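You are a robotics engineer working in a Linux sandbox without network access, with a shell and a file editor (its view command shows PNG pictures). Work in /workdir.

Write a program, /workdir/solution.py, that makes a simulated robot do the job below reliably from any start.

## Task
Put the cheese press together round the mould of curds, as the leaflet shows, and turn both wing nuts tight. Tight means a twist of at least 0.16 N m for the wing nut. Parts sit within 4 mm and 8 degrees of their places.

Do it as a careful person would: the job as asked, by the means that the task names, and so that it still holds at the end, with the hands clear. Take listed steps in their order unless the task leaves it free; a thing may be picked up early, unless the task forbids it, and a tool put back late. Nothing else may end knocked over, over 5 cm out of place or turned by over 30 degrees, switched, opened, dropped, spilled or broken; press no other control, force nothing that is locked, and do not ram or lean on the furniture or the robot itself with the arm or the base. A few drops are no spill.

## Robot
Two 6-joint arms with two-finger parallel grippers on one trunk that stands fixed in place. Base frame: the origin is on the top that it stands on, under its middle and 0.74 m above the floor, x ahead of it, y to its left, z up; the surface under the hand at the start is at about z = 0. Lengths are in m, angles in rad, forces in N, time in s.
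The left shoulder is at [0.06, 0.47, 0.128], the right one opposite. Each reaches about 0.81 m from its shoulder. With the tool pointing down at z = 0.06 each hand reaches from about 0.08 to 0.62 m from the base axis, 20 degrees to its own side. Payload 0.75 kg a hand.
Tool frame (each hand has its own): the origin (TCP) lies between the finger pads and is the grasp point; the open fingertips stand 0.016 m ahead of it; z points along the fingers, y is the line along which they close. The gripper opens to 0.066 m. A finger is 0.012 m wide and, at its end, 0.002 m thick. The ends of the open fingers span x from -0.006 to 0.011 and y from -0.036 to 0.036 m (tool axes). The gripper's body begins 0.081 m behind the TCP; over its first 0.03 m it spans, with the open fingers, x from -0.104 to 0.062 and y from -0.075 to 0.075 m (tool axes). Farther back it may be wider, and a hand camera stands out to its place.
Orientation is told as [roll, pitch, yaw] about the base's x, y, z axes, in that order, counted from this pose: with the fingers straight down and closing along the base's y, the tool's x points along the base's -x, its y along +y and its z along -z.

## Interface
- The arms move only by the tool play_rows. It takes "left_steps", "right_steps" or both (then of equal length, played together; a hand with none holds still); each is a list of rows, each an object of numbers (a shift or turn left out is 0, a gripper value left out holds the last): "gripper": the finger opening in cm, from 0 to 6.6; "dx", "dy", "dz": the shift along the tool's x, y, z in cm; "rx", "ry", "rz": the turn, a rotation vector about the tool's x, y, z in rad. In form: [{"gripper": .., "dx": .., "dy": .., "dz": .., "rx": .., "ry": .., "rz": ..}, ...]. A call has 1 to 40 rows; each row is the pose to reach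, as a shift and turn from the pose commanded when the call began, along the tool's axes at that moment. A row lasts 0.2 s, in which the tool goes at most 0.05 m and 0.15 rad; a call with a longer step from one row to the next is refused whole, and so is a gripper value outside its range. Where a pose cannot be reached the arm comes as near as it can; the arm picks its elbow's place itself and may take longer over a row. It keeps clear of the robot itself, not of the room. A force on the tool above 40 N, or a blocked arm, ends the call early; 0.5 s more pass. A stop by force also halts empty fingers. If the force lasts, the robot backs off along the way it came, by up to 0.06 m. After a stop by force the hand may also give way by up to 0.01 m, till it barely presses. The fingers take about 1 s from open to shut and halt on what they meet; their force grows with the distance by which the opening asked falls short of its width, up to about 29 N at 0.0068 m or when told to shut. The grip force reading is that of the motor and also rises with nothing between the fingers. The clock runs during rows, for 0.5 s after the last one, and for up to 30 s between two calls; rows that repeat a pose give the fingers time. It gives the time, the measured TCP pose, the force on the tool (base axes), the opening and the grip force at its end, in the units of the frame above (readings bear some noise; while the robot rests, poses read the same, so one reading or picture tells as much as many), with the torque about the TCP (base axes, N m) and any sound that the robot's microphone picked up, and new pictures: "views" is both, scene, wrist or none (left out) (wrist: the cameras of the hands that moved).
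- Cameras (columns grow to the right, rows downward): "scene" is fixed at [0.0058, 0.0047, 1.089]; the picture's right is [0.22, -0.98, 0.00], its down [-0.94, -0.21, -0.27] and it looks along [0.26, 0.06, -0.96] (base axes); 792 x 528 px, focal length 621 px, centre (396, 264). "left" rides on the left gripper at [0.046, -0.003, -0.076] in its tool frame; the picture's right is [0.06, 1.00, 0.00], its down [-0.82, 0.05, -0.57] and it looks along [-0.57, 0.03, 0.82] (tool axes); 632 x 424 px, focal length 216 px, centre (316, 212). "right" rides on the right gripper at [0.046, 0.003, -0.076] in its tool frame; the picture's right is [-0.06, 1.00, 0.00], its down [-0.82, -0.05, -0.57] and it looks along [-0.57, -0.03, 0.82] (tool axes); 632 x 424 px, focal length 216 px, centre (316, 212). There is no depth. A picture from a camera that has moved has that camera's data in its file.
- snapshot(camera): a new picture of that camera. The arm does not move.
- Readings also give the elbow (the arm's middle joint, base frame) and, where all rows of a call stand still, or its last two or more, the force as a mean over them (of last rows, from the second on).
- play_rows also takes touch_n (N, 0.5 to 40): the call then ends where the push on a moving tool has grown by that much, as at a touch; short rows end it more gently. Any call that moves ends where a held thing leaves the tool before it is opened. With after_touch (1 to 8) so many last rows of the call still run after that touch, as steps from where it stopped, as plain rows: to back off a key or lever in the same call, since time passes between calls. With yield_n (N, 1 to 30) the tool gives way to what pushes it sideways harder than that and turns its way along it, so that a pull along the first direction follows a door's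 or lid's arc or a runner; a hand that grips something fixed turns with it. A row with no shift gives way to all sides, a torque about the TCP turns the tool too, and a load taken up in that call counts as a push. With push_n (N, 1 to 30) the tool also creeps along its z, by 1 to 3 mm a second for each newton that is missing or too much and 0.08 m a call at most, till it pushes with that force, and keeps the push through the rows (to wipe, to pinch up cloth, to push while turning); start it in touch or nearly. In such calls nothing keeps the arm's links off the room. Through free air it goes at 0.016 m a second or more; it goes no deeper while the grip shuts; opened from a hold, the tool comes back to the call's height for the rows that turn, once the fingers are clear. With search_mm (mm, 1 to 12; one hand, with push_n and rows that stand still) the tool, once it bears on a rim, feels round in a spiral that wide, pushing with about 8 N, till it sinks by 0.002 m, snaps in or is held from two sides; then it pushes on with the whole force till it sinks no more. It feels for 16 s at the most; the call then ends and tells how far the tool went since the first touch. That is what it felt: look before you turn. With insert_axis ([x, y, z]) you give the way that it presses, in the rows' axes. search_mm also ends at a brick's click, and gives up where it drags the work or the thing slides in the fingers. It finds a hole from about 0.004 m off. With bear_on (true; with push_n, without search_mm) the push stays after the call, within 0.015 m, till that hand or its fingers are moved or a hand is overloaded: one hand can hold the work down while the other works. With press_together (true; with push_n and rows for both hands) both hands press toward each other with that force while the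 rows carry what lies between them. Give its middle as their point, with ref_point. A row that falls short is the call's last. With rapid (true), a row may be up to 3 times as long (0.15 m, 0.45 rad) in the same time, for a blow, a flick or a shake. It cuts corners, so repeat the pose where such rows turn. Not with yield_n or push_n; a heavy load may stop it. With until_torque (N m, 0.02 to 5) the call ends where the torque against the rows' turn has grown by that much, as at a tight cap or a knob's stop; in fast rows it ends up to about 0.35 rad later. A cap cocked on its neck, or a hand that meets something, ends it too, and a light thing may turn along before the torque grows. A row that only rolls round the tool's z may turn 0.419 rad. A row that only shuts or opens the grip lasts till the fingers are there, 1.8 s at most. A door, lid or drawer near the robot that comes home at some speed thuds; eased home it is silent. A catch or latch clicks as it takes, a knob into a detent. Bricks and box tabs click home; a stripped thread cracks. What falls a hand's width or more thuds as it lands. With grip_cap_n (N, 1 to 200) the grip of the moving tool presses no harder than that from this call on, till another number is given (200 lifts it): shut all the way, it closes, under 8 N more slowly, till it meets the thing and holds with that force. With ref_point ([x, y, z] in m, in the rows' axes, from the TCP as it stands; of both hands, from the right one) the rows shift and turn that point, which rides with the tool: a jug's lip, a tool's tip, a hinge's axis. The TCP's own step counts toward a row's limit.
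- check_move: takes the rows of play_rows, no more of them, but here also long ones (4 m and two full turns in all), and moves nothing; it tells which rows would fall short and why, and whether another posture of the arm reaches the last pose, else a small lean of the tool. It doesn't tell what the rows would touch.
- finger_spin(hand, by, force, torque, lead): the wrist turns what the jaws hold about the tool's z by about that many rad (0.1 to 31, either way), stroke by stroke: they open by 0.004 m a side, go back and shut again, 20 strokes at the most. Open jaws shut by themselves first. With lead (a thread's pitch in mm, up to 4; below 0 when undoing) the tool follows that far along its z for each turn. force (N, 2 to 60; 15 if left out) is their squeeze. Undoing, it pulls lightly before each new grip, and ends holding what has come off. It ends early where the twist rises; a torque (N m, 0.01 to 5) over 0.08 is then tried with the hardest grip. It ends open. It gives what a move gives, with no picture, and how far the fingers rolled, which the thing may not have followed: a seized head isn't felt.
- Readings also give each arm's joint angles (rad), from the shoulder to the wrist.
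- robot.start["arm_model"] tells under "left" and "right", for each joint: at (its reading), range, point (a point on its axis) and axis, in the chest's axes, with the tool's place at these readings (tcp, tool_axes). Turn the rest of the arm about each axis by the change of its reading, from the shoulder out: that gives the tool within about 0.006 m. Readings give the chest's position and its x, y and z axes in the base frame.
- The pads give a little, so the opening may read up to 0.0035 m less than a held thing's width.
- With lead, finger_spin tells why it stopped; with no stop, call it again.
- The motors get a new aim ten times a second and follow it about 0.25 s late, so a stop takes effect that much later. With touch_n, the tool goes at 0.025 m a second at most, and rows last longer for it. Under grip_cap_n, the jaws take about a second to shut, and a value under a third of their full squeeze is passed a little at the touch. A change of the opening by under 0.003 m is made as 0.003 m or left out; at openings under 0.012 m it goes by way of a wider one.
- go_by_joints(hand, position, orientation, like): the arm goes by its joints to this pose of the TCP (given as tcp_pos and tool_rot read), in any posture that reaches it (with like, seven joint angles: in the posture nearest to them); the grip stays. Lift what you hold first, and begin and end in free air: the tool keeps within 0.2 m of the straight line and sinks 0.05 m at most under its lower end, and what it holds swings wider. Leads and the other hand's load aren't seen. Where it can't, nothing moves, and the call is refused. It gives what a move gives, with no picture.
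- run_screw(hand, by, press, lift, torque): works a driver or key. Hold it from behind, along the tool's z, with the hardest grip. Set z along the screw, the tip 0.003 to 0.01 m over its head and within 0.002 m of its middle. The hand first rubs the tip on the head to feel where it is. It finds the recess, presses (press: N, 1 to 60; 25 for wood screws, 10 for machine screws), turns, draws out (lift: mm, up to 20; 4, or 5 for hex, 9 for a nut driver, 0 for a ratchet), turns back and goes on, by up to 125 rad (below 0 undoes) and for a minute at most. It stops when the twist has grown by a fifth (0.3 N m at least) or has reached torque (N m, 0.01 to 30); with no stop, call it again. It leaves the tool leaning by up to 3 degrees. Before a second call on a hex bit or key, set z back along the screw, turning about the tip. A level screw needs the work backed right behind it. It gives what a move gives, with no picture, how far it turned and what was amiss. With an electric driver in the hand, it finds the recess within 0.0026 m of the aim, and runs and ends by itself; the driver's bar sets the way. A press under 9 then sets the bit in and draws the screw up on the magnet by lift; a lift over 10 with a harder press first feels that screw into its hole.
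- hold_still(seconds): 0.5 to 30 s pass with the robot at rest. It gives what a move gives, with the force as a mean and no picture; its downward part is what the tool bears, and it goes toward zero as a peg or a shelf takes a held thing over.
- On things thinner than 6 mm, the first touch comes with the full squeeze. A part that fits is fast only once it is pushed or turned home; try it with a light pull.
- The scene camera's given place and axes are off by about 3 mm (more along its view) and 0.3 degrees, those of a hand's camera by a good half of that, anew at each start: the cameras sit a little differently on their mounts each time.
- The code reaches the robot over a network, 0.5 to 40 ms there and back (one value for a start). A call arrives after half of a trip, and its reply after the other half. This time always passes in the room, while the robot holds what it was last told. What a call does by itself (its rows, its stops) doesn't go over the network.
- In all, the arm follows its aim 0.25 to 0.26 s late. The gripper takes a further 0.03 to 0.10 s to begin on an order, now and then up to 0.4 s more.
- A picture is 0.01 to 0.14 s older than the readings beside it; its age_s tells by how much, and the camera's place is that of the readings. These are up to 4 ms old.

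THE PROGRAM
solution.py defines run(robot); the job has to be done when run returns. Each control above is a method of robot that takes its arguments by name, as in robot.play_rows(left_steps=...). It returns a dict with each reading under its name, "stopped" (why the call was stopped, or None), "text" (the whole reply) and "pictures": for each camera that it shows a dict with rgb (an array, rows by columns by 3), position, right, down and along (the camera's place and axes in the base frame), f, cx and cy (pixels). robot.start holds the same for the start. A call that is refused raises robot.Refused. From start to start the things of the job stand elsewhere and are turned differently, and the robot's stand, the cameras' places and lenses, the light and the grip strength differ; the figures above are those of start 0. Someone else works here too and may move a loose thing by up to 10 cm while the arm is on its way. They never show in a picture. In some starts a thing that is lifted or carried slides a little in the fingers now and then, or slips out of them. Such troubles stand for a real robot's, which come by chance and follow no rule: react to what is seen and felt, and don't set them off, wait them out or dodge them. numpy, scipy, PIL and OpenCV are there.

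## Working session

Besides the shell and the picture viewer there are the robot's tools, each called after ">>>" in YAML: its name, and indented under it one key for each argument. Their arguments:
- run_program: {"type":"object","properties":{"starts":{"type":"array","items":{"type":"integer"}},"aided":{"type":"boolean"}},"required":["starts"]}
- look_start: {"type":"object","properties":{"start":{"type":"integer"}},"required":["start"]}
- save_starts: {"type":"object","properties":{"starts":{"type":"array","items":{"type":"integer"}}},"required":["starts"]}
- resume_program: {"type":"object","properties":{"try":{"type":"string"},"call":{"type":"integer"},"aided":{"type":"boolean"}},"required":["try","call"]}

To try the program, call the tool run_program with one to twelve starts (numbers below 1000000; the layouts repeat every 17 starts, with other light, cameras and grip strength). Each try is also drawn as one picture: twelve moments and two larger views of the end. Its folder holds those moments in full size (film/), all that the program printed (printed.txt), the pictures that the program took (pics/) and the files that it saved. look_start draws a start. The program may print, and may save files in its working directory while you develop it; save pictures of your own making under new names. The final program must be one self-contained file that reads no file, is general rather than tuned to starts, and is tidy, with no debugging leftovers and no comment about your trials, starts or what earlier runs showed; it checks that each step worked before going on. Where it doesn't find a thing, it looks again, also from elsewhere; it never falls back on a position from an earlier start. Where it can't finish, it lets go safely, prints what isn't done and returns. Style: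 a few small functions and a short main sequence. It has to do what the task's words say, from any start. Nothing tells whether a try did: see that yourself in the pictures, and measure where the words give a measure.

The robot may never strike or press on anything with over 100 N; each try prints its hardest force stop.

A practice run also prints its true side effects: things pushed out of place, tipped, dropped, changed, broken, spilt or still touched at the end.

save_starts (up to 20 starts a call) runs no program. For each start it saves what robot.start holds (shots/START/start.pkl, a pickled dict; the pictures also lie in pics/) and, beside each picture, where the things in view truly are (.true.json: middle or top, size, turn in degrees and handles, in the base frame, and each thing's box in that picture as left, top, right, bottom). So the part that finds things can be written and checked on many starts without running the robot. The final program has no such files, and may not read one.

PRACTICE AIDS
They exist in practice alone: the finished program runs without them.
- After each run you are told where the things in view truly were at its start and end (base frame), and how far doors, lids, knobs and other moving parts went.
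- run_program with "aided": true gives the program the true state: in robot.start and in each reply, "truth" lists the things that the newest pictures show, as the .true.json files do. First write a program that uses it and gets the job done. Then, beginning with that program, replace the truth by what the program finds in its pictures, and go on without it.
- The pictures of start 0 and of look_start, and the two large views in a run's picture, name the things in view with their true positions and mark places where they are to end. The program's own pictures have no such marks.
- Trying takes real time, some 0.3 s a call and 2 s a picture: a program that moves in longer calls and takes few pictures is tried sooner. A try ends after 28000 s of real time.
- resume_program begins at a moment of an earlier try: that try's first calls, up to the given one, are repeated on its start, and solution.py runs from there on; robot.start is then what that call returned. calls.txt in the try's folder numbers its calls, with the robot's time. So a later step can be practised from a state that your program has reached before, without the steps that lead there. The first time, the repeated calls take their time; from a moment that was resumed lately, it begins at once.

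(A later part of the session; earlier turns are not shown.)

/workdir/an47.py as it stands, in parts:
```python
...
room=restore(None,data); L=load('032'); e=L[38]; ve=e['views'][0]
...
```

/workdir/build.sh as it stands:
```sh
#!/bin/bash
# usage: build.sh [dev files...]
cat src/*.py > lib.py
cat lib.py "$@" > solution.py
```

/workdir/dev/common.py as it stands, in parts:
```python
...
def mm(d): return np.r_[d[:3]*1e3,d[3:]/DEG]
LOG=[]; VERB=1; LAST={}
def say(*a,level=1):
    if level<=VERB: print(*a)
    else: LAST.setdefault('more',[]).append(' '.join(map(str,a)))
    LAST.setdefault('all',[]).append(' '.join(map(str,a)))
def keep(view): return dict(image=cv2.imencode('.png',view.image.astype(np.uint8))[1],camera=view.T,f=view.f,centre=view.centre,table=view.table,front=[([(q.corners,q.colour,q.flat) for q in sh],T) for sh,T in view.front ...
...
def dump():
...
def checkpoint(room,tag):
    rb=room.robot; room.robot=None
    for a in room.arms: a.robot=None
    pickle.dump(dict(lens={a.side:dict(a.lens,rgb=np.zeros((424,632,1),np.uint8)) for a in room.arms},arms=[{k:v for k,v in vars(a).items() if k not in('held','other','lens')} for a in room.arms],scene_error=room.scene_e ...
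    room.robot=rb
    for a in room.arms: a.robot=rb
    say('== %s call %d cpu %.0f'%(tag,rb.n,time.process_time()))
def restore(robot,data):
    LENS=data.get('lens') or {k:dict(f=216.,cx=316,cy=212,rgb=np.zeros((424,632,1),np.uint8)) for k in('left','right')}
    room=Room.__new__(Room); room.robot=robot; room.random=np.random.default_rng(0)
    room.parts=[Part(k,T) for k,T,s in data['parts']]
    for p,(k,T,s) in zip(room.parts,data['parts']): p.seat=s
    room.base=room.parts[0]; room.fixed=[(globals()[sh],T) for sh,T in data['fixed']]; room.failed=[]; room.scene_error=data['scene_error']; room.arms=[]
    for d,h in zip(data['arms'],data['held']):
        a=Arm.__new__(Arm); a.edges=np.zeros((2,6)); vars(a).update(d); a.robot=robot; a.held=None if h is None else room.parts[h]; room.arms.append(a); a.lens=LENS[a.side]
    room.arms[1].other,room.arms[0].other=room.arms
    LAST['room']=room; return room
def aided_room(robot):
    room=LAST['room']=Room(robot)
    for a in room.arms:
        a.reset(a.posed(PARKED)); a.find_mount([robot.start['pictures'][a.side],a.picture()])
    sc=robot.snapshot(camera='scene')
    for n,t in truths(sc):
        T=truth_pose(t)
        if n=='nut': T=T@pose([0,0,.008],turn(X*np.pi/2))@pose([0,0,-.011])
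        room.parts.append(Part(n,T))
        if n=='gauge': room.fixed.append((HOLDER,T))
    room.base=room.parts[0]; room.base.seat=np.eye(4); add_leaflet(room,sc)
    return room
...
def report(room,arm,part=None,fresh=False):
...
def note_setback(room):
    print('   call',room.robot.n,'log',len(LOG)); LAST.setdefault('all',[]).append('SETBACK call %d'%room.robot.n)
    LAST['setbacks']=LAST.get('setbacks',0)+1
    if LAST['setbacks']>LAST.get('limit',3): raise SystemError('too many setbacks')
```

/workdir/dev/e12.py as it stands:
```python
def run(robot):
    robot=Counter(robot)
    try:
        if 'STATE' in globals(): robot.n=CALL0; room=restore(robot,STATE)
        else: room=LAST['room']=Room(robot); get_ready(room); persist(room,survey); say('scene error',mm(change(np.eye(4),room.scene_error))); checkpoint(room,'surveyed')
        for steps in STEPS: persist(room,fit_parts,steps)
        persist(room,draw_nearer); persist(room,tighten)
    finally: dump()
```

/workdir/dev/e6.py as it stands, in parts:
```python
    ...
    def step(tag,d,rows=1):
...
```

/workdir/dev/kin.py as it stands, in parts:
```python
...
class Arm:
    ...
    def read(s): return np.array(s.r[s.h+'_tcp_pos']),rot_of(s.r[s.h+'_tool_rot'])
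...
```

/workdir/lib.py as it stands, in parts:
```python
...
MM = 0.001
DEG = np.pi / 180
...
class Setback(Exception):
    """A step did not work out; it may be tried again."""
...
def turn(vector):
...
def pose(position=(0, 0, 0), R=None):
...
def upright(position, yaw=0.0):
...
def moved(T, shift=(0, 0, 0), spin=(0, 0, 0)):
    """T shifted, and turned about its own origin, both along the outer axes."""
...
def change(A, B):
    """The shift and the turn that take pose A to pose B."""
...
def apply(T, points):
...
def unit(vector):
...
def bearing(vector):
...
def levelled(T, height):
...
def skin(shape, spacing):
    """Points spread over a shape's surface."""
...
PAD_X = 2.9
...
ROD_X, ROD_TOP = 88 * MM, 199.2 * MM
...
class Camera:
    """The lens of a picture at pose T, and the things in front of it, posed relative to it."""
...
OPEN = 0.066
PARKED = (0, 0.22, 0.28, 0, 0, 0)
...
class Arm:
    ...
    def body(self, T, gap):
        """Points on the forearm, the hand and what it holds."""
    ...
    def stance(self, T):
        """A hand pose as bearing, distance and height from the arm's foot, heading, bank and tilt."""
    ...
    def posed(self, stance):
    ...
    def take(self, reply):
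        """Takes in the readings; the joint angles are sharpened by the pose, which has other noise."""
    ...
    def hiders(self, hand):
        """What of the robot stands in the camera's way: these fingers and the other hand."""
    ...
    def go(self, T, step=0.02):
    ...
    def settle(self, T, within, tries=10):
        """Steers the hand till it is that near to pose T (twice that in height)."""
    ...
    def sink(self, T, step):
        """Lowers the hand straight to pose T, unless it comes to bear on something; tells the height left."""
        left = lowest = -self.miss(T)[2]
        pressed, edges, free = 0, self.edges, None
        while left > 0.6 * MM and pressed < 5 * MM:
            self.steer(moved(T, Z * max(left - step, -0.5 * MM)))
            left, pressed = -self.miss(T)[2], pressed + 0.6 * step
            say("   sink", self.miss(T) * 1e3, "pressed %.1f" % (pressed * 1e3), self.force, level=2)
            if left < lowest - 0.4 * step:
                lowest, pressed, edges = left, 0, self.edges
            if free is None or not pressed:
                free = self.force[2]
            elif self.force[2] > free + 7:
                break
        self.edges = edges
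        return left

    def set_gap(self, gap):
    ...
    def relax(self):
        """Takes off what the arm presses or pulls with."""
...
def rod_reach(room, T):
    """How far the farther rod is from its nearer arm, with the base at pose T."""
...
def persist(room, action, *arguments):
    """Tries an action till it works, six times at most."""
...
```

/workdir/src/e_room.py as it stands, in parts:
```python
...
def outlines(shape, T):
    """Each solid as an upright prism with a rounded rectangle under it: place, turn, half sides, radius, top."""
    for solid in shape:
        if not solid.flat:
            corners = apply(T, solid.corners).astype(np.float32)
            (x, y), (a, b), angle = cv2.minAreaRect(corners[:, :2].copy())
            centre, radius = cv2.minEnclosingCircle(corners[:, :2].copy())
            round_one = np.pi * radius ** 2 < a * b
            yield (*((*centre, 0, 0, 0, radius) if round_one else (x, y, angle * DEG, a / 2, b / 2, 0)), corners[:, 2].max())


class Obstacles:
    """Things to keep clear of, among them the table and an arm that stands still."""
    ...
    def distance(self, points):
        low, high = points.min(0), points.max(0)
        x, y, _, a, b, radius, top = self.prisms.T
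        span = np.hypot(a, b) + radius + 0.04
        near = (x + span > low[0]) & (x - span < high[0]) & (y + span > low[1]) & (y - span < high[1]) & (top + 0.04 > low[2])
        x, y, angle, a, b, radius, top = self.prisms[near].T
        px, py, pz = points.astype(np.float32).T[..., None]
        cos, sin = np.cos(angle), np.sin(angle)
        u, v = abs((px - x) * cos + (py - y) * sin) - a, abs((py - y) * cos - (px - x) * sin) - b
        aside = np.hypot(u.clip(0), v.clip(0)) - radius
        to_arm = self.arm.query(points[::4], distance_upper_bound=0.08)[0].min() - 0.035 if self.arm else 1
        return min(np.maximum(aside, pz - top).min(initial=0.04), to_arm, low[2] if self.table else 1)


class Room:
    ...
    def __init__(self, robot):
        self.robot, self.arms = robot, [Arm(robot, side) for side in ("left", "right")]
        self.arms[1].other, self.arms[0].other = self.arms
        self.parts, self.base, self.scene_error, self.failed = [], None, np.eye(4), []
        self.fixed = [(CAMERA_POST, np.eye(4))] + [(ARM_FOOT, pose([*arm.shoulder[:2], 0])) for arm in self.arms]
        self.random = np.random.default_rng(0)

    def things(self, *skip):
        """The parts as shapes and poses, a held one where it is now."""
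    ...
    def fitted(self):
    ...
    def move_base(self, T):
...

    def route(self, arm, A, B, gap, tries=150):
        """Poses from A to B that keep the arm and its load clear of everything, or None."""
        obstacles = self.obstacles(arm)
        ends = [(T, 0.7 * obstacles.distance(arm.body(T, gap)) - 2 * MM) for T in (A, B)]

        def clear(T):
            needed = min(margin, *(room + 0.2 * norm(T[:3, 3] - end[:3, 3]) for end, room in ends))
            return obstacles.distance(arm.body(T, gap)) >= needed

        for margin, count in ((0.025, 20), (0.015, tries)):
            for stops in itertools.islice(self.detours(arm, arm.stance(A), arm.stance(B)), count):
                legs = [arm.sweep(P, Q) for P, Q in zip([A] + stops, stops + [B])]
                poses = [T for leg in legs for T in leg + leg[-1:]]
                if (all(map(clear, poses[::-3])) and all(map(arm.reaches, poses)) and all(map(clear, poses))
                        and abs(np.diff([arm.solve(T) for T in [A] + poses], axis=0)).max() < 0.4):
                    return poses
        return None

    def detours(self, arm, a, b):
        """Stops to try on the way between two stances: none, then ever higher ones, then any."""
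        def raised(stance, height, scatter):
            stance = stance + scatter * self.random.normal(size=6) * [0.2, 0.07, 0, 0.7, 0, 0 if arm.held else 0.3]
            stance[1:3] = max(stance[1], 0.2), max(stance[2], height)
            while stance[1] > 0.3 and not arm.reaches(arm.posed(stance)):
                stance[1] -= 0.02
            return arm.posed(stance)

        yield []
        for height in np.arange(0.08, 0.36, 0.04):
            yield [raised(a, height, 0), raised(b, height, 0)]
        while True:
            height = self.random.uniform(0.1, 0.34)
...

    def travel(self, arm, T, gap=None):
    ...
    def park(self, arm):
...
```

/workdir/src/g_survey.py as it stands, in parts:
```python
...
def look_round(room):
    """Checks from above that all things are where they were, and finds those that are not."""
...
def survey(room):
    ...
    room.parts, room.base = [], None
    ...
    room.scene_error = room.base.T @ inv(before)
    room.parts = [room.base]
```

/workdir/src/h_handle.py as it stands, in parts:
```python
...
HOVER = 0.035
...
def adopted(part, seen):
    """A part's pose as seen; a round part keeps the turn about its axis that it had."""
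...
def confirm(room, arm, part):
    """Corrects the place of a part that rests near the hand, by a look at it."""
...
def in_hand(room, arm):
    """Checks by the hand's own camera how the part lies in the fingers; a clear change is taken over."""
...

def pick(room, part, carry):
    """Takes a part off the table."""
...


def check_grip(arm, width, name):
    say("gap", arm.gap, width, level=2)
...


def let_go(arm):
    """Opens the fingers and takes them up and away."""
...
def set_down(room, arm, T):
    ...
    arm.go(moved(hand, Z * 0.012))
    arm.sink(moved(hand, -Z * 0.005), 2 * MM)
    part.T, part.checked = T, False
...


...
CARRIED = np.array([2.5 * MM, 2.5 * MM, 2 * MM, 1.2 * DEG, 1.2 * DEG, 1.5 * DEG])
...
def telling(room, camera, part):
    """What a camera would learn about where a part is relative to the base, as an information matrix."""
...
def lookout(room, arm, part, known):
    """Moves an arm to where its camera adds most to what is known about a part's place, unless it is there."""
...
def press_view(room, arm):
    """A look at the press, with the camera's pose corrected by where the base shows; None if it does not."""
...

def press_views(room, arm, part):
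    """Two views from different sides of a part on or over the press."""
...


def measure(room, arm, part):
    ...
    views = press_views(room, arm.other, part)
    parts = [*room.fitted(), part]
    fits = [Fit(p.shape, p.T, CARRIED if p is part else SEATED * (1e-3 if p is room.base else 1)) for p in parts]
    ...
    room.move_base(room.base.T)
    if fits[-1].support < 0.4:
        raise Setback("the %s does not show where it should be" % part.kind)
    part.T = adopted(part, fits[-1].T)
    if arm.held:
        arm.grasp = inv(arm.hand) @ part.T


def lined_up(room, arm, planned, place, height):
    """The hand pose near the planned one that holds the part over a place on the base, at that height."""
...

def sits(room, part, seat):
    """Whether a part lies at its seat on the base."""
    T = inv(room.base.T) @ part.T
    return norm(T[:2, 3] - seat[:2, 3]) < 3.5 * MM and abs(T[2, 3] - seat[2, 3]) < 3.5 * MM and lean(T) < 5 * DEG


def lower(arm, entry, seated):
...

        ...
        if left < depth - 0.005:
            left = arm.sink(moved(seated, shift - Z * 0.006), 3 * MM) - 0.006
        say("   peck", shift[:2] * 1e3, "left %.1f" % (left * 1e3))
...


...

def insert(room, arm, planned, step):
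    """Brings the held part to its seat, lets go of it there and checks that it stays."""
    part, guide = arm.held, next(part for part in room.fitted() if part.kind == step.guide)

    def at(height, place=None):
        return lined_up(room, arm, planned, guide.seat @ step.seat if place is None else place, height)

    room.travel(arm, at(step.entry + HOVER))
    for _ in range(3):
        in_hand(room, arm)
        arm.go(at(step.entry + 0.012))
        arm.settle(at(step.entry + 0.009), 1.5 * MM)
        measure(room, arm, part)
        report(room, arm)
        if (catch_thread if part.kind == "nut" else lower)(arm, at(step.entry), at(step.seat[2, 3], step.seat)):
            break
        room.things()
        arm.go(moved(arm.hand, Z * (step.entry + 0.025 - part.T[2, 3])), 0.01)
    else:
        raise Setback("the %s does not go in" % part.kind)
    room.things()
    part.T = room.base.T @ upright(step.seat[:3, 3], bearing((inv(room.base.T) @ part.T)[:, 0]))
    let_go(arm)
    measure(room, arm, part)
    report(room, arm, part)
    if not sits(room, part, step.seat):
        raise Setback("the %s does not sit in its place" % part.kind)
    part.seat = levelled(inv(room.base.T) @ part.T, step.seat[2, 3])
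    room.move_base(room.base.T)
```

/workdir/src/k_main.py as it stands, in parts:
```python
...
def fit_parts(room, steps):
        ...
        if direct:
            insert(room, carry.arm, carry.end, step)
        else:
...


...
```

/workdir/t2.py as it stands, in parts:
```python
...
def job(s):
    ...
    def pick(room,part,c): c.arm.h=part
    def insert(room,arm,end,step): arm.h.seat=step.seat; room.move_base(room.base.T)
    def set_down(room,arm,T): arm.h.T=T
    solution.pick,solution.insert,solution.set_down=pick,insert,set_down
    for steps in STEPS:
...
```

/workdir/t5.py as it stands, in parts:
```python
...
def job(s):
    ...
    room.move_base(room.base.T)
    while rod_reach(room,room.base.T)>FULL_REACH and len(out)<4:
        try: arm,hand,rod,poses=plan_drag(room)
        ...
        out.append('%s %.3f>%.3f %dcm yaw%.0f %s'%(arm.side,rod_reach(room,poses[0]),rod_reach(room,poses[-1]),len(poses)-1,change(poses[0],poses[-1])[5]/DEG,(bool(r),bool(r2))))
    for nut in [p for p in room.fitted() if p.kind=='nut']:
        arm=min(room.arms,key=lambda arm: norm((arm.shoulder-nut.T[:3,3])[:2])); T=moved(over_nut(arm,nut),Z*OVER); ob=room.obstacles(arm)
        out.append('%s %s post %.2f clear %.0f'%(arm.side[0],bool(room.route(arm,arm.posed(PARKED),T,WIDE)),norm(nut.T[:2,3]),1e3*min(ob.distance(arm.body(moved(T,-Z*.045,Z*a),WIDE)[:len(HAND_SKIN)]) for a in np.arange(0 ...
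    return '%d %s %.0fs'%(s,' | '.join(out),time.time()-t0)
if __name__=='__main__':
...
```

```bash
cd /workdir && python - <<'E'
import re
def sub(f,a,b,n=1):
    s=open(f).read(); assert s.count(a)>=1,(f,a); open(f,'w').write(s.replace(a,b) if n==0 else s.replace(a,b,n))
f='src/e_room.py'
sub(f,'place, turn, half sides, radius, top."""','place, turn, half sides, radius, bottom, top."""')
sub(f,"            yield (*((*centre, 0, 0, 0, radius) if round_one else (x, y, angle * DEG, a / 2, b / 2, 0)), corners[:, 2].max())",
"            plan = (*centre, 0, 0, 0, radius) if round_one else (x, y, angle * DEG, a / 2, b / 2, 0)\n            yield *plan, corners[:, 2].min(), corners[:, 2].max()")
sub(f,"x, y, _, a, b, radius, top = self.prisms.T","x, y, _, a, b, radius, _, top = self.prisms.T")
sub(f,"x, y, angle, a, b, radius, top = self.prisms[near].T","x, y, angle, a, b, radius, bottom, top = self.prisms[near].T")
sub(f,"        return min(np.maximum(aside, pz - top).min(initial=0.04), to_arm,","        apart = np.maximum(aside, np.maximum(pz - top, bottom - pz))\n        return min(apart.min(initial=0.04), to_arm,")
sub(f,'''none, then ever higher ones, then any."""''','''none, ever higher ones, drawn-in ones, then any."""''')
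sub(f,'''        yield []
        for height in np.arange(0.08, 0.36, 0.04):
            yield [raised(a, height, 0), raised(b, height, 0)]
''','''        def drawn_in(stance):
            return arm.posed([stance[0], *PARKED[1:3], *(stance if arm.held else PARKED)[3:]])

        yield []
        for height in np.arange(0.08, 0.36, 0.04):
            yield [raised(a, height, 0), raised(b, height, 0)]
        for height in (0, 0.12, 0.2, 0.28):
            for middle in ([drawn_in(a), drawn_in(b)], [drawn_in(0 * a + b * [0, 1, 1, 1, 1, 1])]):
                yield [raised(a, height, 0), *middle, raised(b, height, 0)]
''')
sub(f,"drawn_in(0 * a + b * [0, 1, 1, 1, 1, 1])","drawn_in([0, *b[1:]])")
f='src/d_arm.py'
sub(f,"while left > 0.6 * MM and pressed < 5 * MM:","while left > 0.6 * MM and pressed < min(left, 5 * MM):")
f='src/h_handle.py'
s=open(f).read()
a=s.index('def pick(room, part, carry):'); b=s.index('def check_grip(')
s=s[:a]+'''def take(room, arm, part, hand, grip):
    """Lowers the open fingers round a part to that hand pose, shuts them and lifts it."""
    arm.go(moved(hand, Z * 0.02))
    arm.settle(moved(hand, Z * 0.018), 1.2 * MM)
    left = arm.sink(hand, 3 * MM)
    if left > 4.5 * MM:
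        raise Setback("the fingers do not get round the %s" % part.kind)
    arm.settle(moved(hand, Z * max(left, 0)), 0.7 * MM, tries=5)
    say("at grasp", mm(change(arm.hand, hand)), level=2)
    arm.grasp = inv(arm.hand) @ part.T
    arm.grasp[1, 3] = (inv(hand) @ part.T)[1, 3]
    arm.set_gap(0.0)
    check_grip(arm, grip.width, part.kind)
    arm.held = part
    arm.go(moved(arm.hand, Z * HOVER), 0.01)
    check_grip(arm, grip.width, part.kind)
    in_hand(room, arm)


def pick(room, part, carry):
    """Takes a part off the table."""
    arm, on_part = carry.arm, inv(part.T) @ carry.start
    room.park(arm.other)
    room.travel(arm, moved(carry.start, Z * HOVER), carry.grip.opening)
    confirm(room, arm, part)
    arm.go(moved(part.T @ on_part, Z * 0.02))
    confirm(room, arm, part)
    arm.origin = part.T
    take(room, arm, part, part.T @ on_part, carry.grip)


'''+s[b:]
s=s.replace("arm.sink(moved(hand, -Z * 0.005), 2 * MM)","arm.sink(moved(hand, -Z * 0.003), 2 * MM)")
a=s.index('def press_views('); b=s.index('    parts = [*room.fitted(), part]')
s=s[:a]+'''def press_views(room, part):
    """Two views from different sides of a part on or over the press, by the arms that are free."""
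    room.things()
    free = sorted((arm for arm in room.arms if not arm.held), key=lambda arm: norm((arm.hand - part.T)[:3, 3]))
    views, known = [], np.diag(CARRIED[:3] ** -2)
    for arm in (free * 4)[:4]:
        lookout(room, arm, part, known)
        known = known + telling(room, Camera(arm.lens, arm.hand @ arm.mount, arm.hiders(arm.hand)), part)
        if view := press_view(room, arm):
            views.append((view, inv(room.base.T) @ view.T))
        if len(views) == 2:
            for view, on_base in views:
                view.T = room.base.T @ on_base
            return [view for view, _ in views]
    raise Setback("the base does not show where it should be")


def measure(room, part):
    """Finds how a part lies on or over the base, and checks the parts under it; tells whether it showed."""
    views = press_views(room, part)
'''+s[b:]
s=s.replace('''    if fits[-1].support < 0.4:
        raise Setback("the %s does not show where it should be" % part.kind)
    part.T = adopted(part, fits[-1].T)
    if arm.held:
        arm.grasp = inv(arm.hand) @ part.T
''','''    if fits[-1].support < 0.4:
        return False
    part.T = adopted(part, fits[-1].T)
    for arm in room.arms:
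        if arm.held is part:
            arm.grasp = inv(arm.hand) @ part.T
    return True
''').replace("Finds how a part lies on or over the base, and checks the parts under it; tells whether it showed.","Finds how a part lies on or over the base, and checks the parts under it; tells whether it showed.")
s=s.replace('''def sits(room, part, seat):
    """Whether a part lies at its seat on the base."""
    T = inv(room.base.T) @ part.T
    return norm(T[:2, 3] - seat[:2, 3]) < 3.5 * MM and''','''def sits(room, part, seat, within):
    """Whether a part lies at its seat on the base."""
    T = inv(room.base.T) @ part.T
    return norm(T[:2, 3] - seat[:2, 3]) < within and''')
s=s.replace("left = arm.sink(moved(seated, shift - Z * 0.006), 3 * MM) - 0.006","left = arm.sink(moved(seated, shift - Z * MM), 3 * MM) - MM")
a=s.index('def insert(')
s=s[:a]+'''def insert(room, arm, planned, step):
    """Brings the held part to its seat."""
    part, guide = arm.held, next(part for part in room.fitted() if part.kind == step.guide)

    def at(height, place=None):
        return lined_up(room, arm, planned, guide.seat @ step.seat if place is None else place, height)

    room.travel(arm, at(step.entry + HOVER))
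    for _ in range(4):
        in_hand(room, arm)
        arm.go(at(step.entry + 0.012))
        arm.settle(at(step.entry + 0.009), 1.5 * MM)
        if measure(room, part):
            report(room, arm)
            if (catch_thread if part.kind == "nut" else lower)(arm, at(step.entry), at(step.seat[2, 3], step.seat)):
                return
        room.things()
        arm.go(moved(arm.hand, Z * (step.entry + 0.025 - part.T[2, 3])), 0.01)
    raise Setback("the %s does not go in" % part.kind)


def place(room, carry, step):
    """Seats the held part, lets go of it and looks whether it sits well; if not, it is taken and seated again."""
    arm, part = carry.arm, carry.arm.held
    for within in (2.5 * MM, 3.2 * MM, 4 * MM):
        if not arm.held:
            hand = part.T @ inv(arm.grasp)
            room.travel(arm, moved(hand, Z * HOVER), carry.grip.opening)
            take(room, arm, part, hand, carry.grip)
        insert(room, arm, carry.end, step)
        room.things()
        part.T = room.base.T @ upright(step.seat[:3, 3], bearing((inv(room.base.T) @ part.T)[:, 0]))
        let_go(arm)
        if not (measure(room, part) or measure(room, part)):
            raise Setback("the %s does not show where it was put" % part.kind)
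        report(room, arm, part)
        if sits(room, part, step.seat, within):
            part.seat = levelled(inv(room.base.T) @ part.T, step.seat[2, 3])
            room.move_base(room.base.T)
            return
    raise Setback("the %s does not sit in its place" % part.kind)
'''
open(f,'w').write(s)
sub('src/k_main.py',"insert(room, carry.arm, carry.end, step)","place(room, carry, step)")
sub('t2.py',"    def insert(room,arm,end,step): arm.h.seat=step.seat; room.move_base(room.base.T)","    def insert(room,c,step): c.arm.h.seat=step.seat; room.move_base(room.base.T)")
sub('t2.py',"solution.pick,solution.insert,","solution.pick,solution.place,")
E
./build.sh dev/common.py dev/e12.py && python an47.py | cut -c1-70 | head -8; timeout 560 python t5.py
```

```text
left [-1.43  0.34  0.23 -2.26  0.11 -0.98] clear 0.032244487020536075 
0.80 [-0.93  0.39  0.18  2.09  0.18 -0.94] False True True 0.5s
0.83 [-0.94  0.4   0.13  2.02 -0.09 -1.25] False True True 0.6s
0.88 [-0.94  0.36  0.18  2.29  0.15 -0.98] True True True 0.4s
0.90 [-0.92  0.41  0.19  1.76 -0.33 -1.18] False True True 0.5s
0.91 [-0.91  0.4   0.17  1.87 -0.24 -1.31] False True True 0.5s
0.92 [-0.79  0.37  0.19  1.79 -0.26 -1.03] True True True 0.2s
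0.93 [-1.03  0.35  0.19  2.62  0.19 -1.02] False True True 0.5s
0 left 0.594>0.475 12cm yaw25 (True, True) | l True post 0.44 clear 40 | l True post 0.26 clear 40 1s
1 left 0.644>0.472 18cm yaw39 (True, True) | r True post 0.37 clear 40 | r True post 0.51 clear 40 1s
2 left 0.528>0.473 6cm yaw1 (True, True) | r True post 0.33 clear 40 | l True post 0.31 clear 40 1s
3 left 0.549>0.474 8cm yaw20 (True, True) | l True post 0.22 clear 40 | l True post 0.39 clear 40 1s
4 right 0.522>0.476 7cm yaw-17 (True, True) | r True post 0.32 clear 40 | l True post 0.37 clear 40 1s
5 r True post 0.28 clear 40 | l True post 0.29 clear 40 0s
6 right 0.606>0.476 13cm yaw-29 (True, True) | r True post 0.43 clear 40 | r True post 0.26 clear 40 1s
7 left 0.528>0.471 6cm yaw5 (True, True) | r True post 0.35 clear 40 | l True post 0.34 clear 40 1s
8 right 0.534>0.474 6cm yaw-14 (True, True) | r True post 0.22 clear 40 | r True post 0.39 clear 40 1s
9 right 0.629>0.474 18cm yaw7 (True, True) | r True post 0.37 clear 40 | r True post 0.24 clear 40 3s
10 left 0.600>0.475 13cm yaw31 (True, True) | l True post 0.44 clear 40 | l True post 0.27 clear 40 1s
11 left 0.617>0.472 16cm yaw40 (True, True) | l True post 0.36 clear 40 | r True post 0.32 clear 40 1s
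12 left 0.598>0.469 13cm yaw27 (True, True) | l True post 0.27 clear 40 | l True post 0.45 clear 40 1s
13 r True post 0.23 clear 40 | l True post 0.27 clear 40 0s
14 r True post 0.20 clear 40 | l True post 0.25 clear 40 0s
15 left 0.505>0.474 8cm yaw19 (True, True) | r True post 0.37 clear 40 | l True post 0.32 clear 40 1s
16 r True post 0.34 clear 40 | l True post 0.34 clear 40 0s
```

```bash
cd /workdir && python - <<'E'
def sub(f,a,b):
    s=open(f).read(); assert s.count(a)==1,(f,a); open(f,'w').write(s.replace(a,b))
f='src/e_room.py'
sub(f,'''        def drawn_in(stance):
            return arm.posed([stance[0], *PARKED[1:3], *(stance if arm.held else PARKED)[3:]])

''','')
sub(f,'''        for height in (0, 0.12, 0.2, 0.28):
            for middle in ([drawn_in(a), drawn_in(b)], [drawn_in([0, *b[1:]])]):
                yield [raised(a, height, 0), *middle, raised(b, height, 0)]
''','')
sub(f,"none, ever higher ones, drawn-in ones, then any.","none, then ever higher ones, then any.")
sub(f,'''    def route(self, arm, A, B, gap, tries=150):
        """Poses from A to B that keep the arm and its load clear of everything, or None."""
''','''    def route(self, arm, A, B, gap, tries=150):
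        """Poses from A to B that keep the arm and its load clear of everything, or None."""
        if direct := self.short_route(arm, A, B, gap, tries):
            return direct
        home = arm.posed([*PARKED[:4], *arm.stance(A)[4:]] if arm.held else PARKED)
        second = self.short_route(arm, home, B, gap, tries)
        first = second and self.short_route(arm, A, home, gap, tries)
        return first and first + second

    def short_route(self, arm, A, B, gap, tries):
''')
E
./build.sh dev/common.py dev/e12.py && python an47.py | cut -c1-70 | head -12
```

```text
left [-1.43  0.34  0.23 -2.26  0.11 -0.98] clear 0.032244487020536075 
0.80 [-0.93  0.39  0.18  2.09  0.18 -0.94] True True True 0.8s
0.83 [-0.94  0.4   0.13  2.02 -0.09 -1.25] True True True 0.8s
0.88 [-0.94  0.36  0.18  2.29  0.15 -0.98] True True True 0.9s
0.90 [-0.92  0.41  0.19  1.76 -0.33 -1.18] True True True 0.9s
0.91 [-0.91  0.4   0.17  1.87 -0.24 -1.31] True True True 0.7s
0.92 [-0.79  0.37  0.19  1.79 -0.26 -1.03] True True True 1.3s
0.93 [-1.03  0.35  0.19  2.62  0.19 -1.02] True True True 0.7s
1.03 [-0.81  0.41  0.22  1.61 -0.21 -1.24] True True True 1.0s
1.06 [-1.1   0.33  0.19  2.84  0.09 -0.91] True True True 1.0s
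1.06 [-0.9   0.31  0.17  2.28 -0.3  -1.18] True True True 0.9s
1.07 [-0.8   0.31  0.2   2.06 -0.25 -1.08] True True True 0.9s
```

```bash
cd /workdir && cat > src/j_drag.py <<'E'

# ---------------------------------------------------------------- sliding the press

RODS = np.array([[ROD_X, 0, 0], [-ROD_X, 0, 0]])
EASY_REACH, NEAR_ENOUGH = 0.475, 0.028
TRAIL_LENGTH = 0.225
BACK = pose([0, 0, -0.035])


def out_of_reach(room, T):
    """By how much, with the base at pose T, a rod is too far away for a hand to stand upright over it."""
    return max(min(norm((rod - arm.shoulder)[:2]) for arm in room.arms) for rod in apply(T, RODS)) - EASY_REACH


def out_of_place(room, T):
    """How far, with the base at pose T, a rod is from where it stood at first."""
    return norm(apply(T, RODS) - apply(room.home, RODS), axis=1).max()


def dragged(T, rod, shift):
    """The base's pose once one of its rods has been moved by a small shift."""
    out = unit(T[:3, :3] @ rod)
    spun = moved(T, spin=np.cross(out, shift) / TRAIL_LENGTH)
    return moved(spun, apply(T, rod) + shift - apply(spun, rod))


def drags(room, excess):
    """Straight moves of a rod that lessen an excess and touch nothing: cost, rod, the base's poses; the best first."""
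    press = room.fitted()
    obstacles = Obstacles(room.fixed + room.things(*press), table=False)
    points = np.vstack([apply(part.seat, part.skin[::2]) for part in press])
    needed, found = min(0.015, obstacles.distance(apply(room.base.T, points)) - 2 * MM), []
    for rod, angle in itertools.product(RODS, np.arange(0, 360, 8) * DEG):
        poses, best = [room.base.T], excess(room, room.base.T) - 0.01
        while len(poses) < 22 and best > 0:
            poses = poses + [dragged(poses[-1], rod, 0.01 * turn(Z * angle)[:, 0])]
            clearance, left = obstacles.distance(apply(poses[-1], points)), excess(room, poses[-1])
            if clearance < needed:
                break
            if left < best:
                best = left
                found.append((max(left, 0) + 0.001 * len(poses) - 0.5 * clearance, rod, poses))
    return sorted(found, key=lambda drag: drag[0])


def rod_hold(room, rod, poses):
    """The arm and the hand pose that best hold a rod low down all along a drag; None if there is none."""
    press, options = room.fitted(), []
    start = apply(poses[0], rod) + 0.058 * Z
    around = Obstacles(room.fixed + room.things(*press))
    own = Obstacles([(part.shape, part.seat) for part in press])
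    for arm, heading, tilt in itertools.product(room.arms, np.arange(-120, 121, 15) * DEG, np.array([52, 60, 70]) * DEG):
        hand = arm.posed([*arm.stance(pose(start))[:3], heading, 0, tilt]) @ pose([-PAD_X * MM, 0, -0.007])
        stages = [(moved(hand, apply(T, rod) - apply(poses[0], rod)), T) for T in poses[::4] + poses[-1:]]
        stages += [(H @ BACK, T) for H, T in (stages[0], stages[-1])]
        strain = max(arm.strain(H) for H, _ in stages)
        if strain < np.inf:
            bodies = [(arm.body(H, 0.03), T) for H, T in stages]
            clearance = min(min(around.distance(body), own.distance(apply(inv(T), body))) for body, T in bodies)
            if clearance > 0.006:
                options.append((strain + 0.02 / clearance, arm, hand))
    return min(options, key=lambda option: option[0])[1:] if options else None


def plan_drag(room, excess):
    """The best drag for which an arm can hold the rod: arm, hand pose, rod, the base's poses."""
    for _, rod, poses in drags(room, excess)[:150]:
        if hold := rod_hold(room, rod, poses):
            return *hold, rod, poses
    raise Setback("there is no room to slide the press")


def slide_press(room, excess):
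    """Slides the press by one of its rods till an excess, out_of_reach or out_of_place, is small."""
    for _ in range(5):
        look_round(room)
        if excess(room, room.base.T) < NEAR_ENOUGH:
            return
        arm, hand, rod, poses = plan_drag(room, excess)
        say("## drag", arm.side, "%.3f > %.3f" % (excess(room, poses[0]), excess(room, poses[-1])), len(poses), np.degrees(arm.stance(hand)[3:]))
        room.travel(arm, hand @ BACK, 0.03)
        arm.go(hand, 0.01)
        arm.settle(hand, 1.5 * MM)
        arm.set_gap(0.0)
        check_grip(arm, 7.5 * MM, "rod")
        arm.go(moved(hand, apply(poses[-1], rod) - apply(poses[0], rod)), 0.005)
        say("   dragged", (arm.hand - hand)[:3, 3] * 1e3, arm.force)
        arm.relax()
        room.move_base(poses[min(round(norm((arm.hand - hand)[:2, 3]) / 0.01), len(poses) - 1)])
        arm.set_gap(0.03)
        arm.go(arm.hand @ BACK, 0.01)
    raise Setback("the press does not slide as it should")

E
python - <<'E'
def sub(f,a,b):
    s=open(f).read(); assert s.count(a)==1,(f,a); open(f,'w').write(s.replace(a,b))
sub('src/g_survey.py',"    room.parts = [room.base]\n","    room.parts, room.home = [room.base], room.base.T\n")
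sub('src/e_room.py',"self.parts, self.base, self.scene_error, self.failed = [], None, np.eye(4), []","self.parts, self.base, self.home, self.scene_error, self.failed = [], None, None, np.eye(4), []")
sub('dev/common.py',"scene_error=room.scene_error,","scene_error=room.scene_error,home=room.home,")
sub('dev/common.py',"room.failed=[];","room.failed=[]; room.home=data.get('home',room.base.T);")
sub('dev/e12.py',"persist(room,draw_nearer); persist(room,tighten)","persist(room,slide_press,out_of_reach); checkpoint(room,'drawn'); persist(room,tighten); checkpoint(room,'tight'); persist(room,slide_press,out_of_place)")
sub('t2.py',"rod_reach(room,room.base.T)","out_of_reach(room,room.base.T)")
sub('t2.py',"room.base.seat=np.eye(4)","room.base.seat=np.eye(4); room.home=room.base.T")
s=open('t5.py').read()
a=s.index("    while rod_reach"); b=s.index("    for nut in")
s=s[:a]+'''    for ex in (out_of_reach,out_of_place):
      while ex(room,room.base.T)>NEAR_ENOUGH and len(out)<6:
        try: arm,hand,rod,poses=plan_drag(room,ex)
        except Setback as e: out.append('FAIL'); break
        r=room.route(arm,arm.posed(PARKED),hand@BACK,.03); room.move_base(poses[-1]); r2=room.route(arm,moved(hand,apply(poses[-1],rod)-apply(poses[0],rod))@BACK,arm.posed(PARKED),OPEN)
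        out.append('%s %.3f>%.3f %dcm yaw%.0f %s %s'%(arm.side,ex(room,poses[0]),ex(room,poses[-1]),len(poses)-1,change(poses[0],poses[-1])[5]/DEG,np.degrees(arm.stance(hand)[3::2]).round(),(bool(r),bool(r2))))
'''+s[s.index("    return '%d"):]
open('t5.py','w').write(s)
E
./build.sh dev/common.py dev/e12.py && timeout 560 python t5.py
```

```text
0 left 0.119>-0.001 12cm yaw24 [-60.  60.] (True, True) | left 0.120>0.008 12cm yaw-26 [-60.  60.] (True, True) 2s
1 left 0.169>-0.003 18cm yaw39 [-45.  60.] (True, True) | left 0.180>0.016 17cm yaw-37 [-30.  60.] (True, True) 2s
2 left 0.053>-0.002 6cm yaw1 [-60.  60.] (True, True) | right 0.060>0.004 6cm yaw-0 [61. 60.] (True, True) 2s
3 left 0.074>-0.003 8cm yaw20 [-75.  60.] (True, True) | left 0.080>0.006 8cm yaw-20 [-76.  60.] (True, True) 2s
4 right 0.047>-0.002 8cm yaw-20 [60. 60.] (True, True) | right 0.080>0.006 8cm yaw20 [45. 60.] (True, True) 2s
5  0s
6 right 0.131>0.001 13cm yaw-28 [60. 60.] (True, True) | right 0.130>0.009 13cm yaw28 [45. 70.] (True, True) 2s
7 left 0.053>-0.003 6cm yaw4 [-60.  60.] (True, True) | left 0.060>0.004 6cm yaw-2 [-60.  60.] (True, True) 1s
8 right 0.059>-0.001 6cm yaw-13 [75. 60.] (True, True) | right 0.060>0.004 6cm yaw13 [76. 60.] (True, True) 2s
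9 right 0.154>-0.003 18cm yaw9 [-60.  60.] (True, True) | right 0.180>0.013 18cm yaw-13 [-76.  60.] (True, True) 7s
10 left 0.125>-0.000 13cm yaw31 [-60.  60.] (True, True) | left 0.130>0.013 12cm yaw-29 [-61.  70.] (True, True) 2s
11 left 0.142>0.001 15cm yaw37 [-45.  60.] (True, True) | left 0.150>0.010 15cm yaw-37 [-45.  60.] (True, True) 2s
12 left 0.123>-0.005 13cm yaw28 [-60.  70.] (True, True) | left 0.130>0.009 13cm yaw-30 [-76.  60.] (True, True) 1s
13  0s
14  0s
15 left 0.030>0.000 9cm yaw22 [-60.  60.] (True, True) | left 0.090>0.006 9cm yaw-22 [-45.  60.] (True, True) 2s
16  0s
```

```bash
cd /workdir && sed -i 's/^LOG=\[\]; VERB=1; LAST={}/LOG=[]; VERB=0; LAST={"limit":5}/' dev/common.py && python - <<'E'
s=open('dev/common.py').read()
s=s.replace("""    print('   call',room.robot.n,'log',len(LOG)); LAST.setdefault('all',[]).append('SETBACK call %d'%room.robot.n)""","""    import sys; LAST.setdefault('all',[]).append('SETBACK call %d log %d: %s'%(room.robot.n,len(LOG),sys.exc_info()[1]))""")
s=s.replace("    else: LAST.setdefault('more',[]).append(' '.join(map(str,a)))\n    LAST.setdefault('all',[]).append(' '.join(map(str,a)))","    LAST.setdefault('all',[]).append('.'*(level>1)+' '.join(map(str,a)))")
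open('dev/common.py','w').write(s)
s=open('dev/e12.py').read()
s=s.replace("    finally: dump()","    except (SystemError,Setback) as e: print('GAVE UP',e)\n    finally: dump()")
open('dev/e12.py','w').write(s)
E
./build.sh dev/common.py dev/e12.py && python -c "import solution"
```

```text
(no output)
```

>>> run_program:
  starts: [13,16,1,14]
  aided: true

```text
start 13: the program ran to its end; ended at 3643 s after 1592 calls; force stops 0; side effects: none; picture: runs/033_start13/film.png
truly, at the start (base frame, m): cheese press base middle [0.232, 0.035, 0.1], turned -92.0 degrees; drip tray middle [0.34, 0.264, 0.007], turned -81.0 degrees; draining dish middle [0.325, 0.507, 0.011], turned -119.0 degrees; curd mould middle [0.219, -0.18, 0.035], turned -62.0 degrees; wooden follower middle [0.405, -0.248, 0.015], turned -94.0 degrees; pusher block middle [-0.025, -0.196, 0.017], turned -179.0 degrees; pressure bar middle [0.116, 0.055, 0.01], turned -91.0 degrees; pressure gauge middle [0.305, 0.375, 0.036], turned -90.0 degrees; press spring middle [0.35, 0.065, 0.015], turned 24.0 degrees; brass collar middle [0.073, 0.232, 0.004], turned 52.0 degrees; press spring middle [0.176, -0.297, 0.015], turned 87.0 degrees; brass collar middle [0.373, -0.383, 0.004], turned 128.0 degrees; wing nut middle [0.117, 0.324, 0.008], turned -165.0 degrees; wing nut middle [0.253, -0.334, 0.008], turned 48.0 degrees; dairy towel middle [0.58, -0.37, 0.008], turned -82.0 degrees; garden cabbage middle [0.57, -0.83, 0.068], turned -90.0 degrees
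truly, at the end (base frame, m): cheese press base middle [0.237, 0.045, 0.1], turned -88.0 degrees; drip tray middle [0.238, 0.045, 0.037], turned -171.0 degrees; draining dish middle [0.238, 0.045, 0.044], turned 124.0 degrees; curd mould middle [0.239, 0.045, 0.073], turned -63.0 degrees; wooden follower middle [0.238, 0.045, 0.101], turned -28.0 degrees; pusher block middle [0.239, 0.045, 0.115], turned 153.0 degrees; pressure bar middle [0.237, 0.046, 0.142], turned -88.0 degrees; pressure gauge middle [0.237, 0.046, 0.166], turned -88.0 degrees; brass collar middle [0.234, 0.134, 0.186], turned 88.0 degrees; press spring middle [0.24, -0.042, 0.167], turned 133.0 degrees; brass collar middle [0.24, -0.043, 0.186], turned -147.0 degrees; wing nut middle [0.234, 0.133, 0.209], turned -146.0 degrees; wing nut middle [0.24, -0.042, 0.209], turned -151.0 degrees; dairy towel middle [0.58, -0.37, 0.008], turned -82.0 degrees
Setback: the block is not where it was
Setback: the left arm was stopped in row 1 (left hand): the held thing left the tool; the commanded pose is now the measured one
Setback: the left arm was stopped in row 1 (left hand): the held thing left the tool; the commanded pose is now the measured one
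Setback: row 1 steps farther than a row can; nothing moved
Setback: no nut can be found
Setback: no nut can be found
GAVE UP too many setbacks

start 16: the program ran to its end; ended at 2924 s after 1454 calls; force stops 0; side effects: none; picture: runs/033_start16/film.png
truly, at the start (base frame, m): cheese press base middle [0.325, -0.003, 0.1], turned -91.0 degrees; drip tray middle [0.469, 0.219, 0.007], turned -78.0 degrees; draining dish middle [0.259, 0.192, 0.011], turned -96.0 degrees; curd mould middle [0.494, -0.042, 0.035], turned -14.0 degrees; wooden follower middle [0.442, -0.249, 0.015], turned -79.0 degrees; pusher block middle [0.218, -0.293, 0.017], turned 161.0 degrees; pressure bar middle [0.196, -0.007, 0.01], turned 94.0 degrees; pressure gauge middle [0.405, 0.325, 0.036], turned -90.0 degrees; press spring middle [0.135, 0.121, 0.015], turned -107.0 degrees; brass collar middle [0.156, 0.29, 0.004], turned -57.0 degrees; press spring middle [0.075, -0.056, 0.015], turned 171.0 degrees; brass collar middle [0.032, -0.276, 0.004], turned -58.0 degrees; wing nut middle [0.265, 0.324, 0.008], turned 130.0 degrees; wing nut middle [0.11, -0.107, 0.008], turned 115.0 degrees; leaflet middle [0.685, -0.054, 0.133], turned -92.0 degrees
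truly, at the end (base frame, m): cheese press base middle [0.333, 0.002, 0.1], turned -95.0 degrees; drip tray middle [0.334, 0.002, 0.037], turned -133.0 degrees; draining dish middle [0.334, 0.002, 0.044], turned -132.0 degrees; curd mould middle [0.334, 0.003, 0.073], turned -32.0 degrees; wooden follower middle [0.334, 0.003, 0.101], turned -58.0 degrees; pusher block middle [0.333, 0.002, 0.115], turned 126.0 degrees; pressure bar middle [0.333, 0.003, 0.142], turned 85.0 degrees; pressure gauge middle [0.333, 0.003, 0.166], turned -94.0 degrees; press spring middle [0.34, 0.09, 0.167], turned -87.0 degrees; brass collar middle [0.341, 0.09, 0.186], turned -40.0 degrees; press spring middle [0.326, -0.085, 0.167], turned 140.0 degrees; brass collar middle [0.326, -0.085, 0.186], turned -125.0 degrees; wing nut middle [0.34, 0.09, 0.202], turned -21.0 degrees; wing nut middle [0.326, -0.085, 0.209], turned -41.0 degrees; leaflet middle [0.685, -0.054, 0.133], turned -92.0 degrees
Setback: no way is found to bring the tray to its place
Setback: no way is found to bring the nut to its place
Setback: the nut is not in the fingers as it should be
Setback: row 1 steps farther than a row can; nothing moved
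Setback: row 1 steps farther than a row can; nothing moved
Setback: row 1 steps farther than a row can; nothing moved
GAVE UP too many setbacks

start 1: the program ran to its end; ended at 3191 s after 1556 calls; force stops 0; side effects: none; picture: runs/033_start1/film.png
truly, at the start (base frame, m): cheese press base middle [0.486, -0.084, 0.1], turned 79.0 degrees; drip tray middle [0.457, 0.138, 0.007], turned 91.0 degrees; draining dish middle [0.276, 0.071, 0.011], turned -29.0 degrees; curd mould middle [0.284, -0.281, 0.035], turned -124.0 degrees; wooden follower middle [0.484, -0.296, 0.015], turned -120.0 degrees; pusher block middle [0.144, -0.302, 0.017], turned -39.0 degrees; pressure bar middle [0.229, -0.139, 0.01], turned -20.0 degrees; pressure gauge middle [0.405, 0.275, 0.036], turned -90.0 degrees; press spring middle [0.573, 0.28, 0.015], turned 46.0 degrees; brass collar middle [0.212, 0.283, 0.004], turned 25.0 degrees; press spring middle [0.466, -0.459, 0.015], turned -92.0 degrees; brass collar middle [0.276, -0.396, 0.004], turned 17.0 degrees; wing nut middle [0.297, 0.212, 0.008], turned -168.0 degrees; wing nut middle [0.364, -0.391, 0.008], turned 64.0 degrees; leaflet middle [0.694, -0.07, 0.133], turned -90.0 degrees
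truly, at the end (base frame, m): cheese press base middle [0.485, -0.082, 0.1], turned 79.0 degrees; drip tray middle [0.485, -0.083, 0.037], turned 21.0 degrees; draining dish middle [0.485, -0.081, 0.044], turned -78.0 degrees; curd mould middle [0.485, -0.082, 0.073], turned -78.0 degrees; wooden follower middle [0.486, -0.082, 0.101], turned -89.0 degrees; pusher block middle [0.487, -0.082, 0.115], turned 84.0 degrees; pressure bar middle [0.485, -0.082, 0.142], turned 79.0 degrees; pressure gauge middle [0.485, -0.083, 0.166], turned -101.0 degrees; press spring middle [0.502, 0.004, 0.167], turned 80.0 degrees; brass collar middle [0.503, 0.004, 0.186], turned 129.0 degrees; press spring middle [0.467, -0.169, 0.167], turned 3.0 degrees; brass collar middle [0.468, -0.169, 0.186], turned 93.0 degrees; wing nut middle [0.502, 0.004, 0.209], turned -49.0 degrees; wing nut middle [0.315, -0.392, 0.008], turned 100.0 degrees; leaflet middle [0.694, -0.07, 0.133], turned -90.0 degrees
Setback: the dish is not where it was
Setback: the dish is not where it was
Setback: no spring can be found
Setback: no way is found to bring the spring to its place
Setback: the right arm was stopped in row 1 (right hand): the held thing left the tool; the commanded pose is now the measured one
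Setback: the left arm was stopped in row 4 (left hand): the held thing left the tool; the commanded pose is now the measured one
GAVE UP too many setbacks

start 14: the program ran to its end; ended at 1839 s after 668 calls; force stops 0; side effects: none; picture: runs/033_start14/film.png
truly, at the start (base frame, m): cheese press base middle [0.205, 0.041, 0.1], turned -97.0 degrees; drip tray middle [0.373, 0.204, 0.007], turned -91.0 degrees; draining dish middle [0.202, 0.266, 0.011], turned -88.0 degrees; curd mould middle [0.146, -0.204, 0.035], turned -7.0 degrees; wooden follower middle [0.308, -0.406, 0.015], turned -114.0 degrees; pusher block middle [0.315, -0.169, 0.017], turned -9.0 degrees; pressure bar middle [0.339, -0.002, 0.01], turned -83.0 degrees; pressure gauge middle [0.305, 0.375, 0.036], turned -90.0 degrees; press spring middle [0.061, 0.053, 0.015], turned 67.0 degrees; brass collar middle [-0.001, 0.223, 0.004], turned 152.0 degrees; press spring middle [0.058, -0.172, 0.015], turned -69.0 degrees; brass collar middle [0.006, -0.127, 0.004], turned -168.0 degrees; wing nut middle [0.096, 0.22, 0.008], turned 95.0 degrees; wing nut middle [0.196, -0.367, 0.008], turned -16.0 degrees; leaflet middle [0.593, -0.007, 0.133], turned -90.0 degrees; dairy towel middle [0.58, -0.37, 0.008], turned -82.0 degrees
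truly, at the end (base frame, m): cheese press base middle [0.205, 0.041, 0.1], turned -97.0 degrees; drip tray middle [0.205, 0.041, 0.037], turned -173.0 degrees; draining dish middle [0.204, 0.038, 0.044], turned -105.0 degrees; curd mould middle [0.204, 0.039, 0.073], turned 0.0 degrees; wooden follower middle [0.308, -0.406, 0.015], turned -114.0 degrees; pusher block middle [0.315, -0.169, 0.017], turned -9.0 degrees; pressure bar middle [0.339, -0.002, 0.01], turned -83.0 degrees; pressure gauge middle [0.305, 0.375, 0.036], turned -90.0 degrees; press spring middle [0.061, 0.053, 0.015], turned 67.0 degrees; brass collar middle [-0.001, 0.223, 0.004], turned 152.0 degrees; press spring middle [0.058, -0.172, 0.015], turned -69.0 degrees; brass collar middle [0.006, -0.127, 0.004], turned -168.0 degrees; wing nut middle [0.096, 0.22, 0.008], turned 95.0 degrees; wing nut middle [0.196, -0.367, 0.008], turned -16.0 degrees; dairy towel middle [0.58, -0.37, 0.008], turned -82.0 degrees
Setback: there is no clear way for the right arm
Setback: no mould can be found
Setback: no mould can be found
Setback: no mould can be found
Setback: no mould can be found
Setback: no mould can be found
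GAVE UP too many setbacks
```

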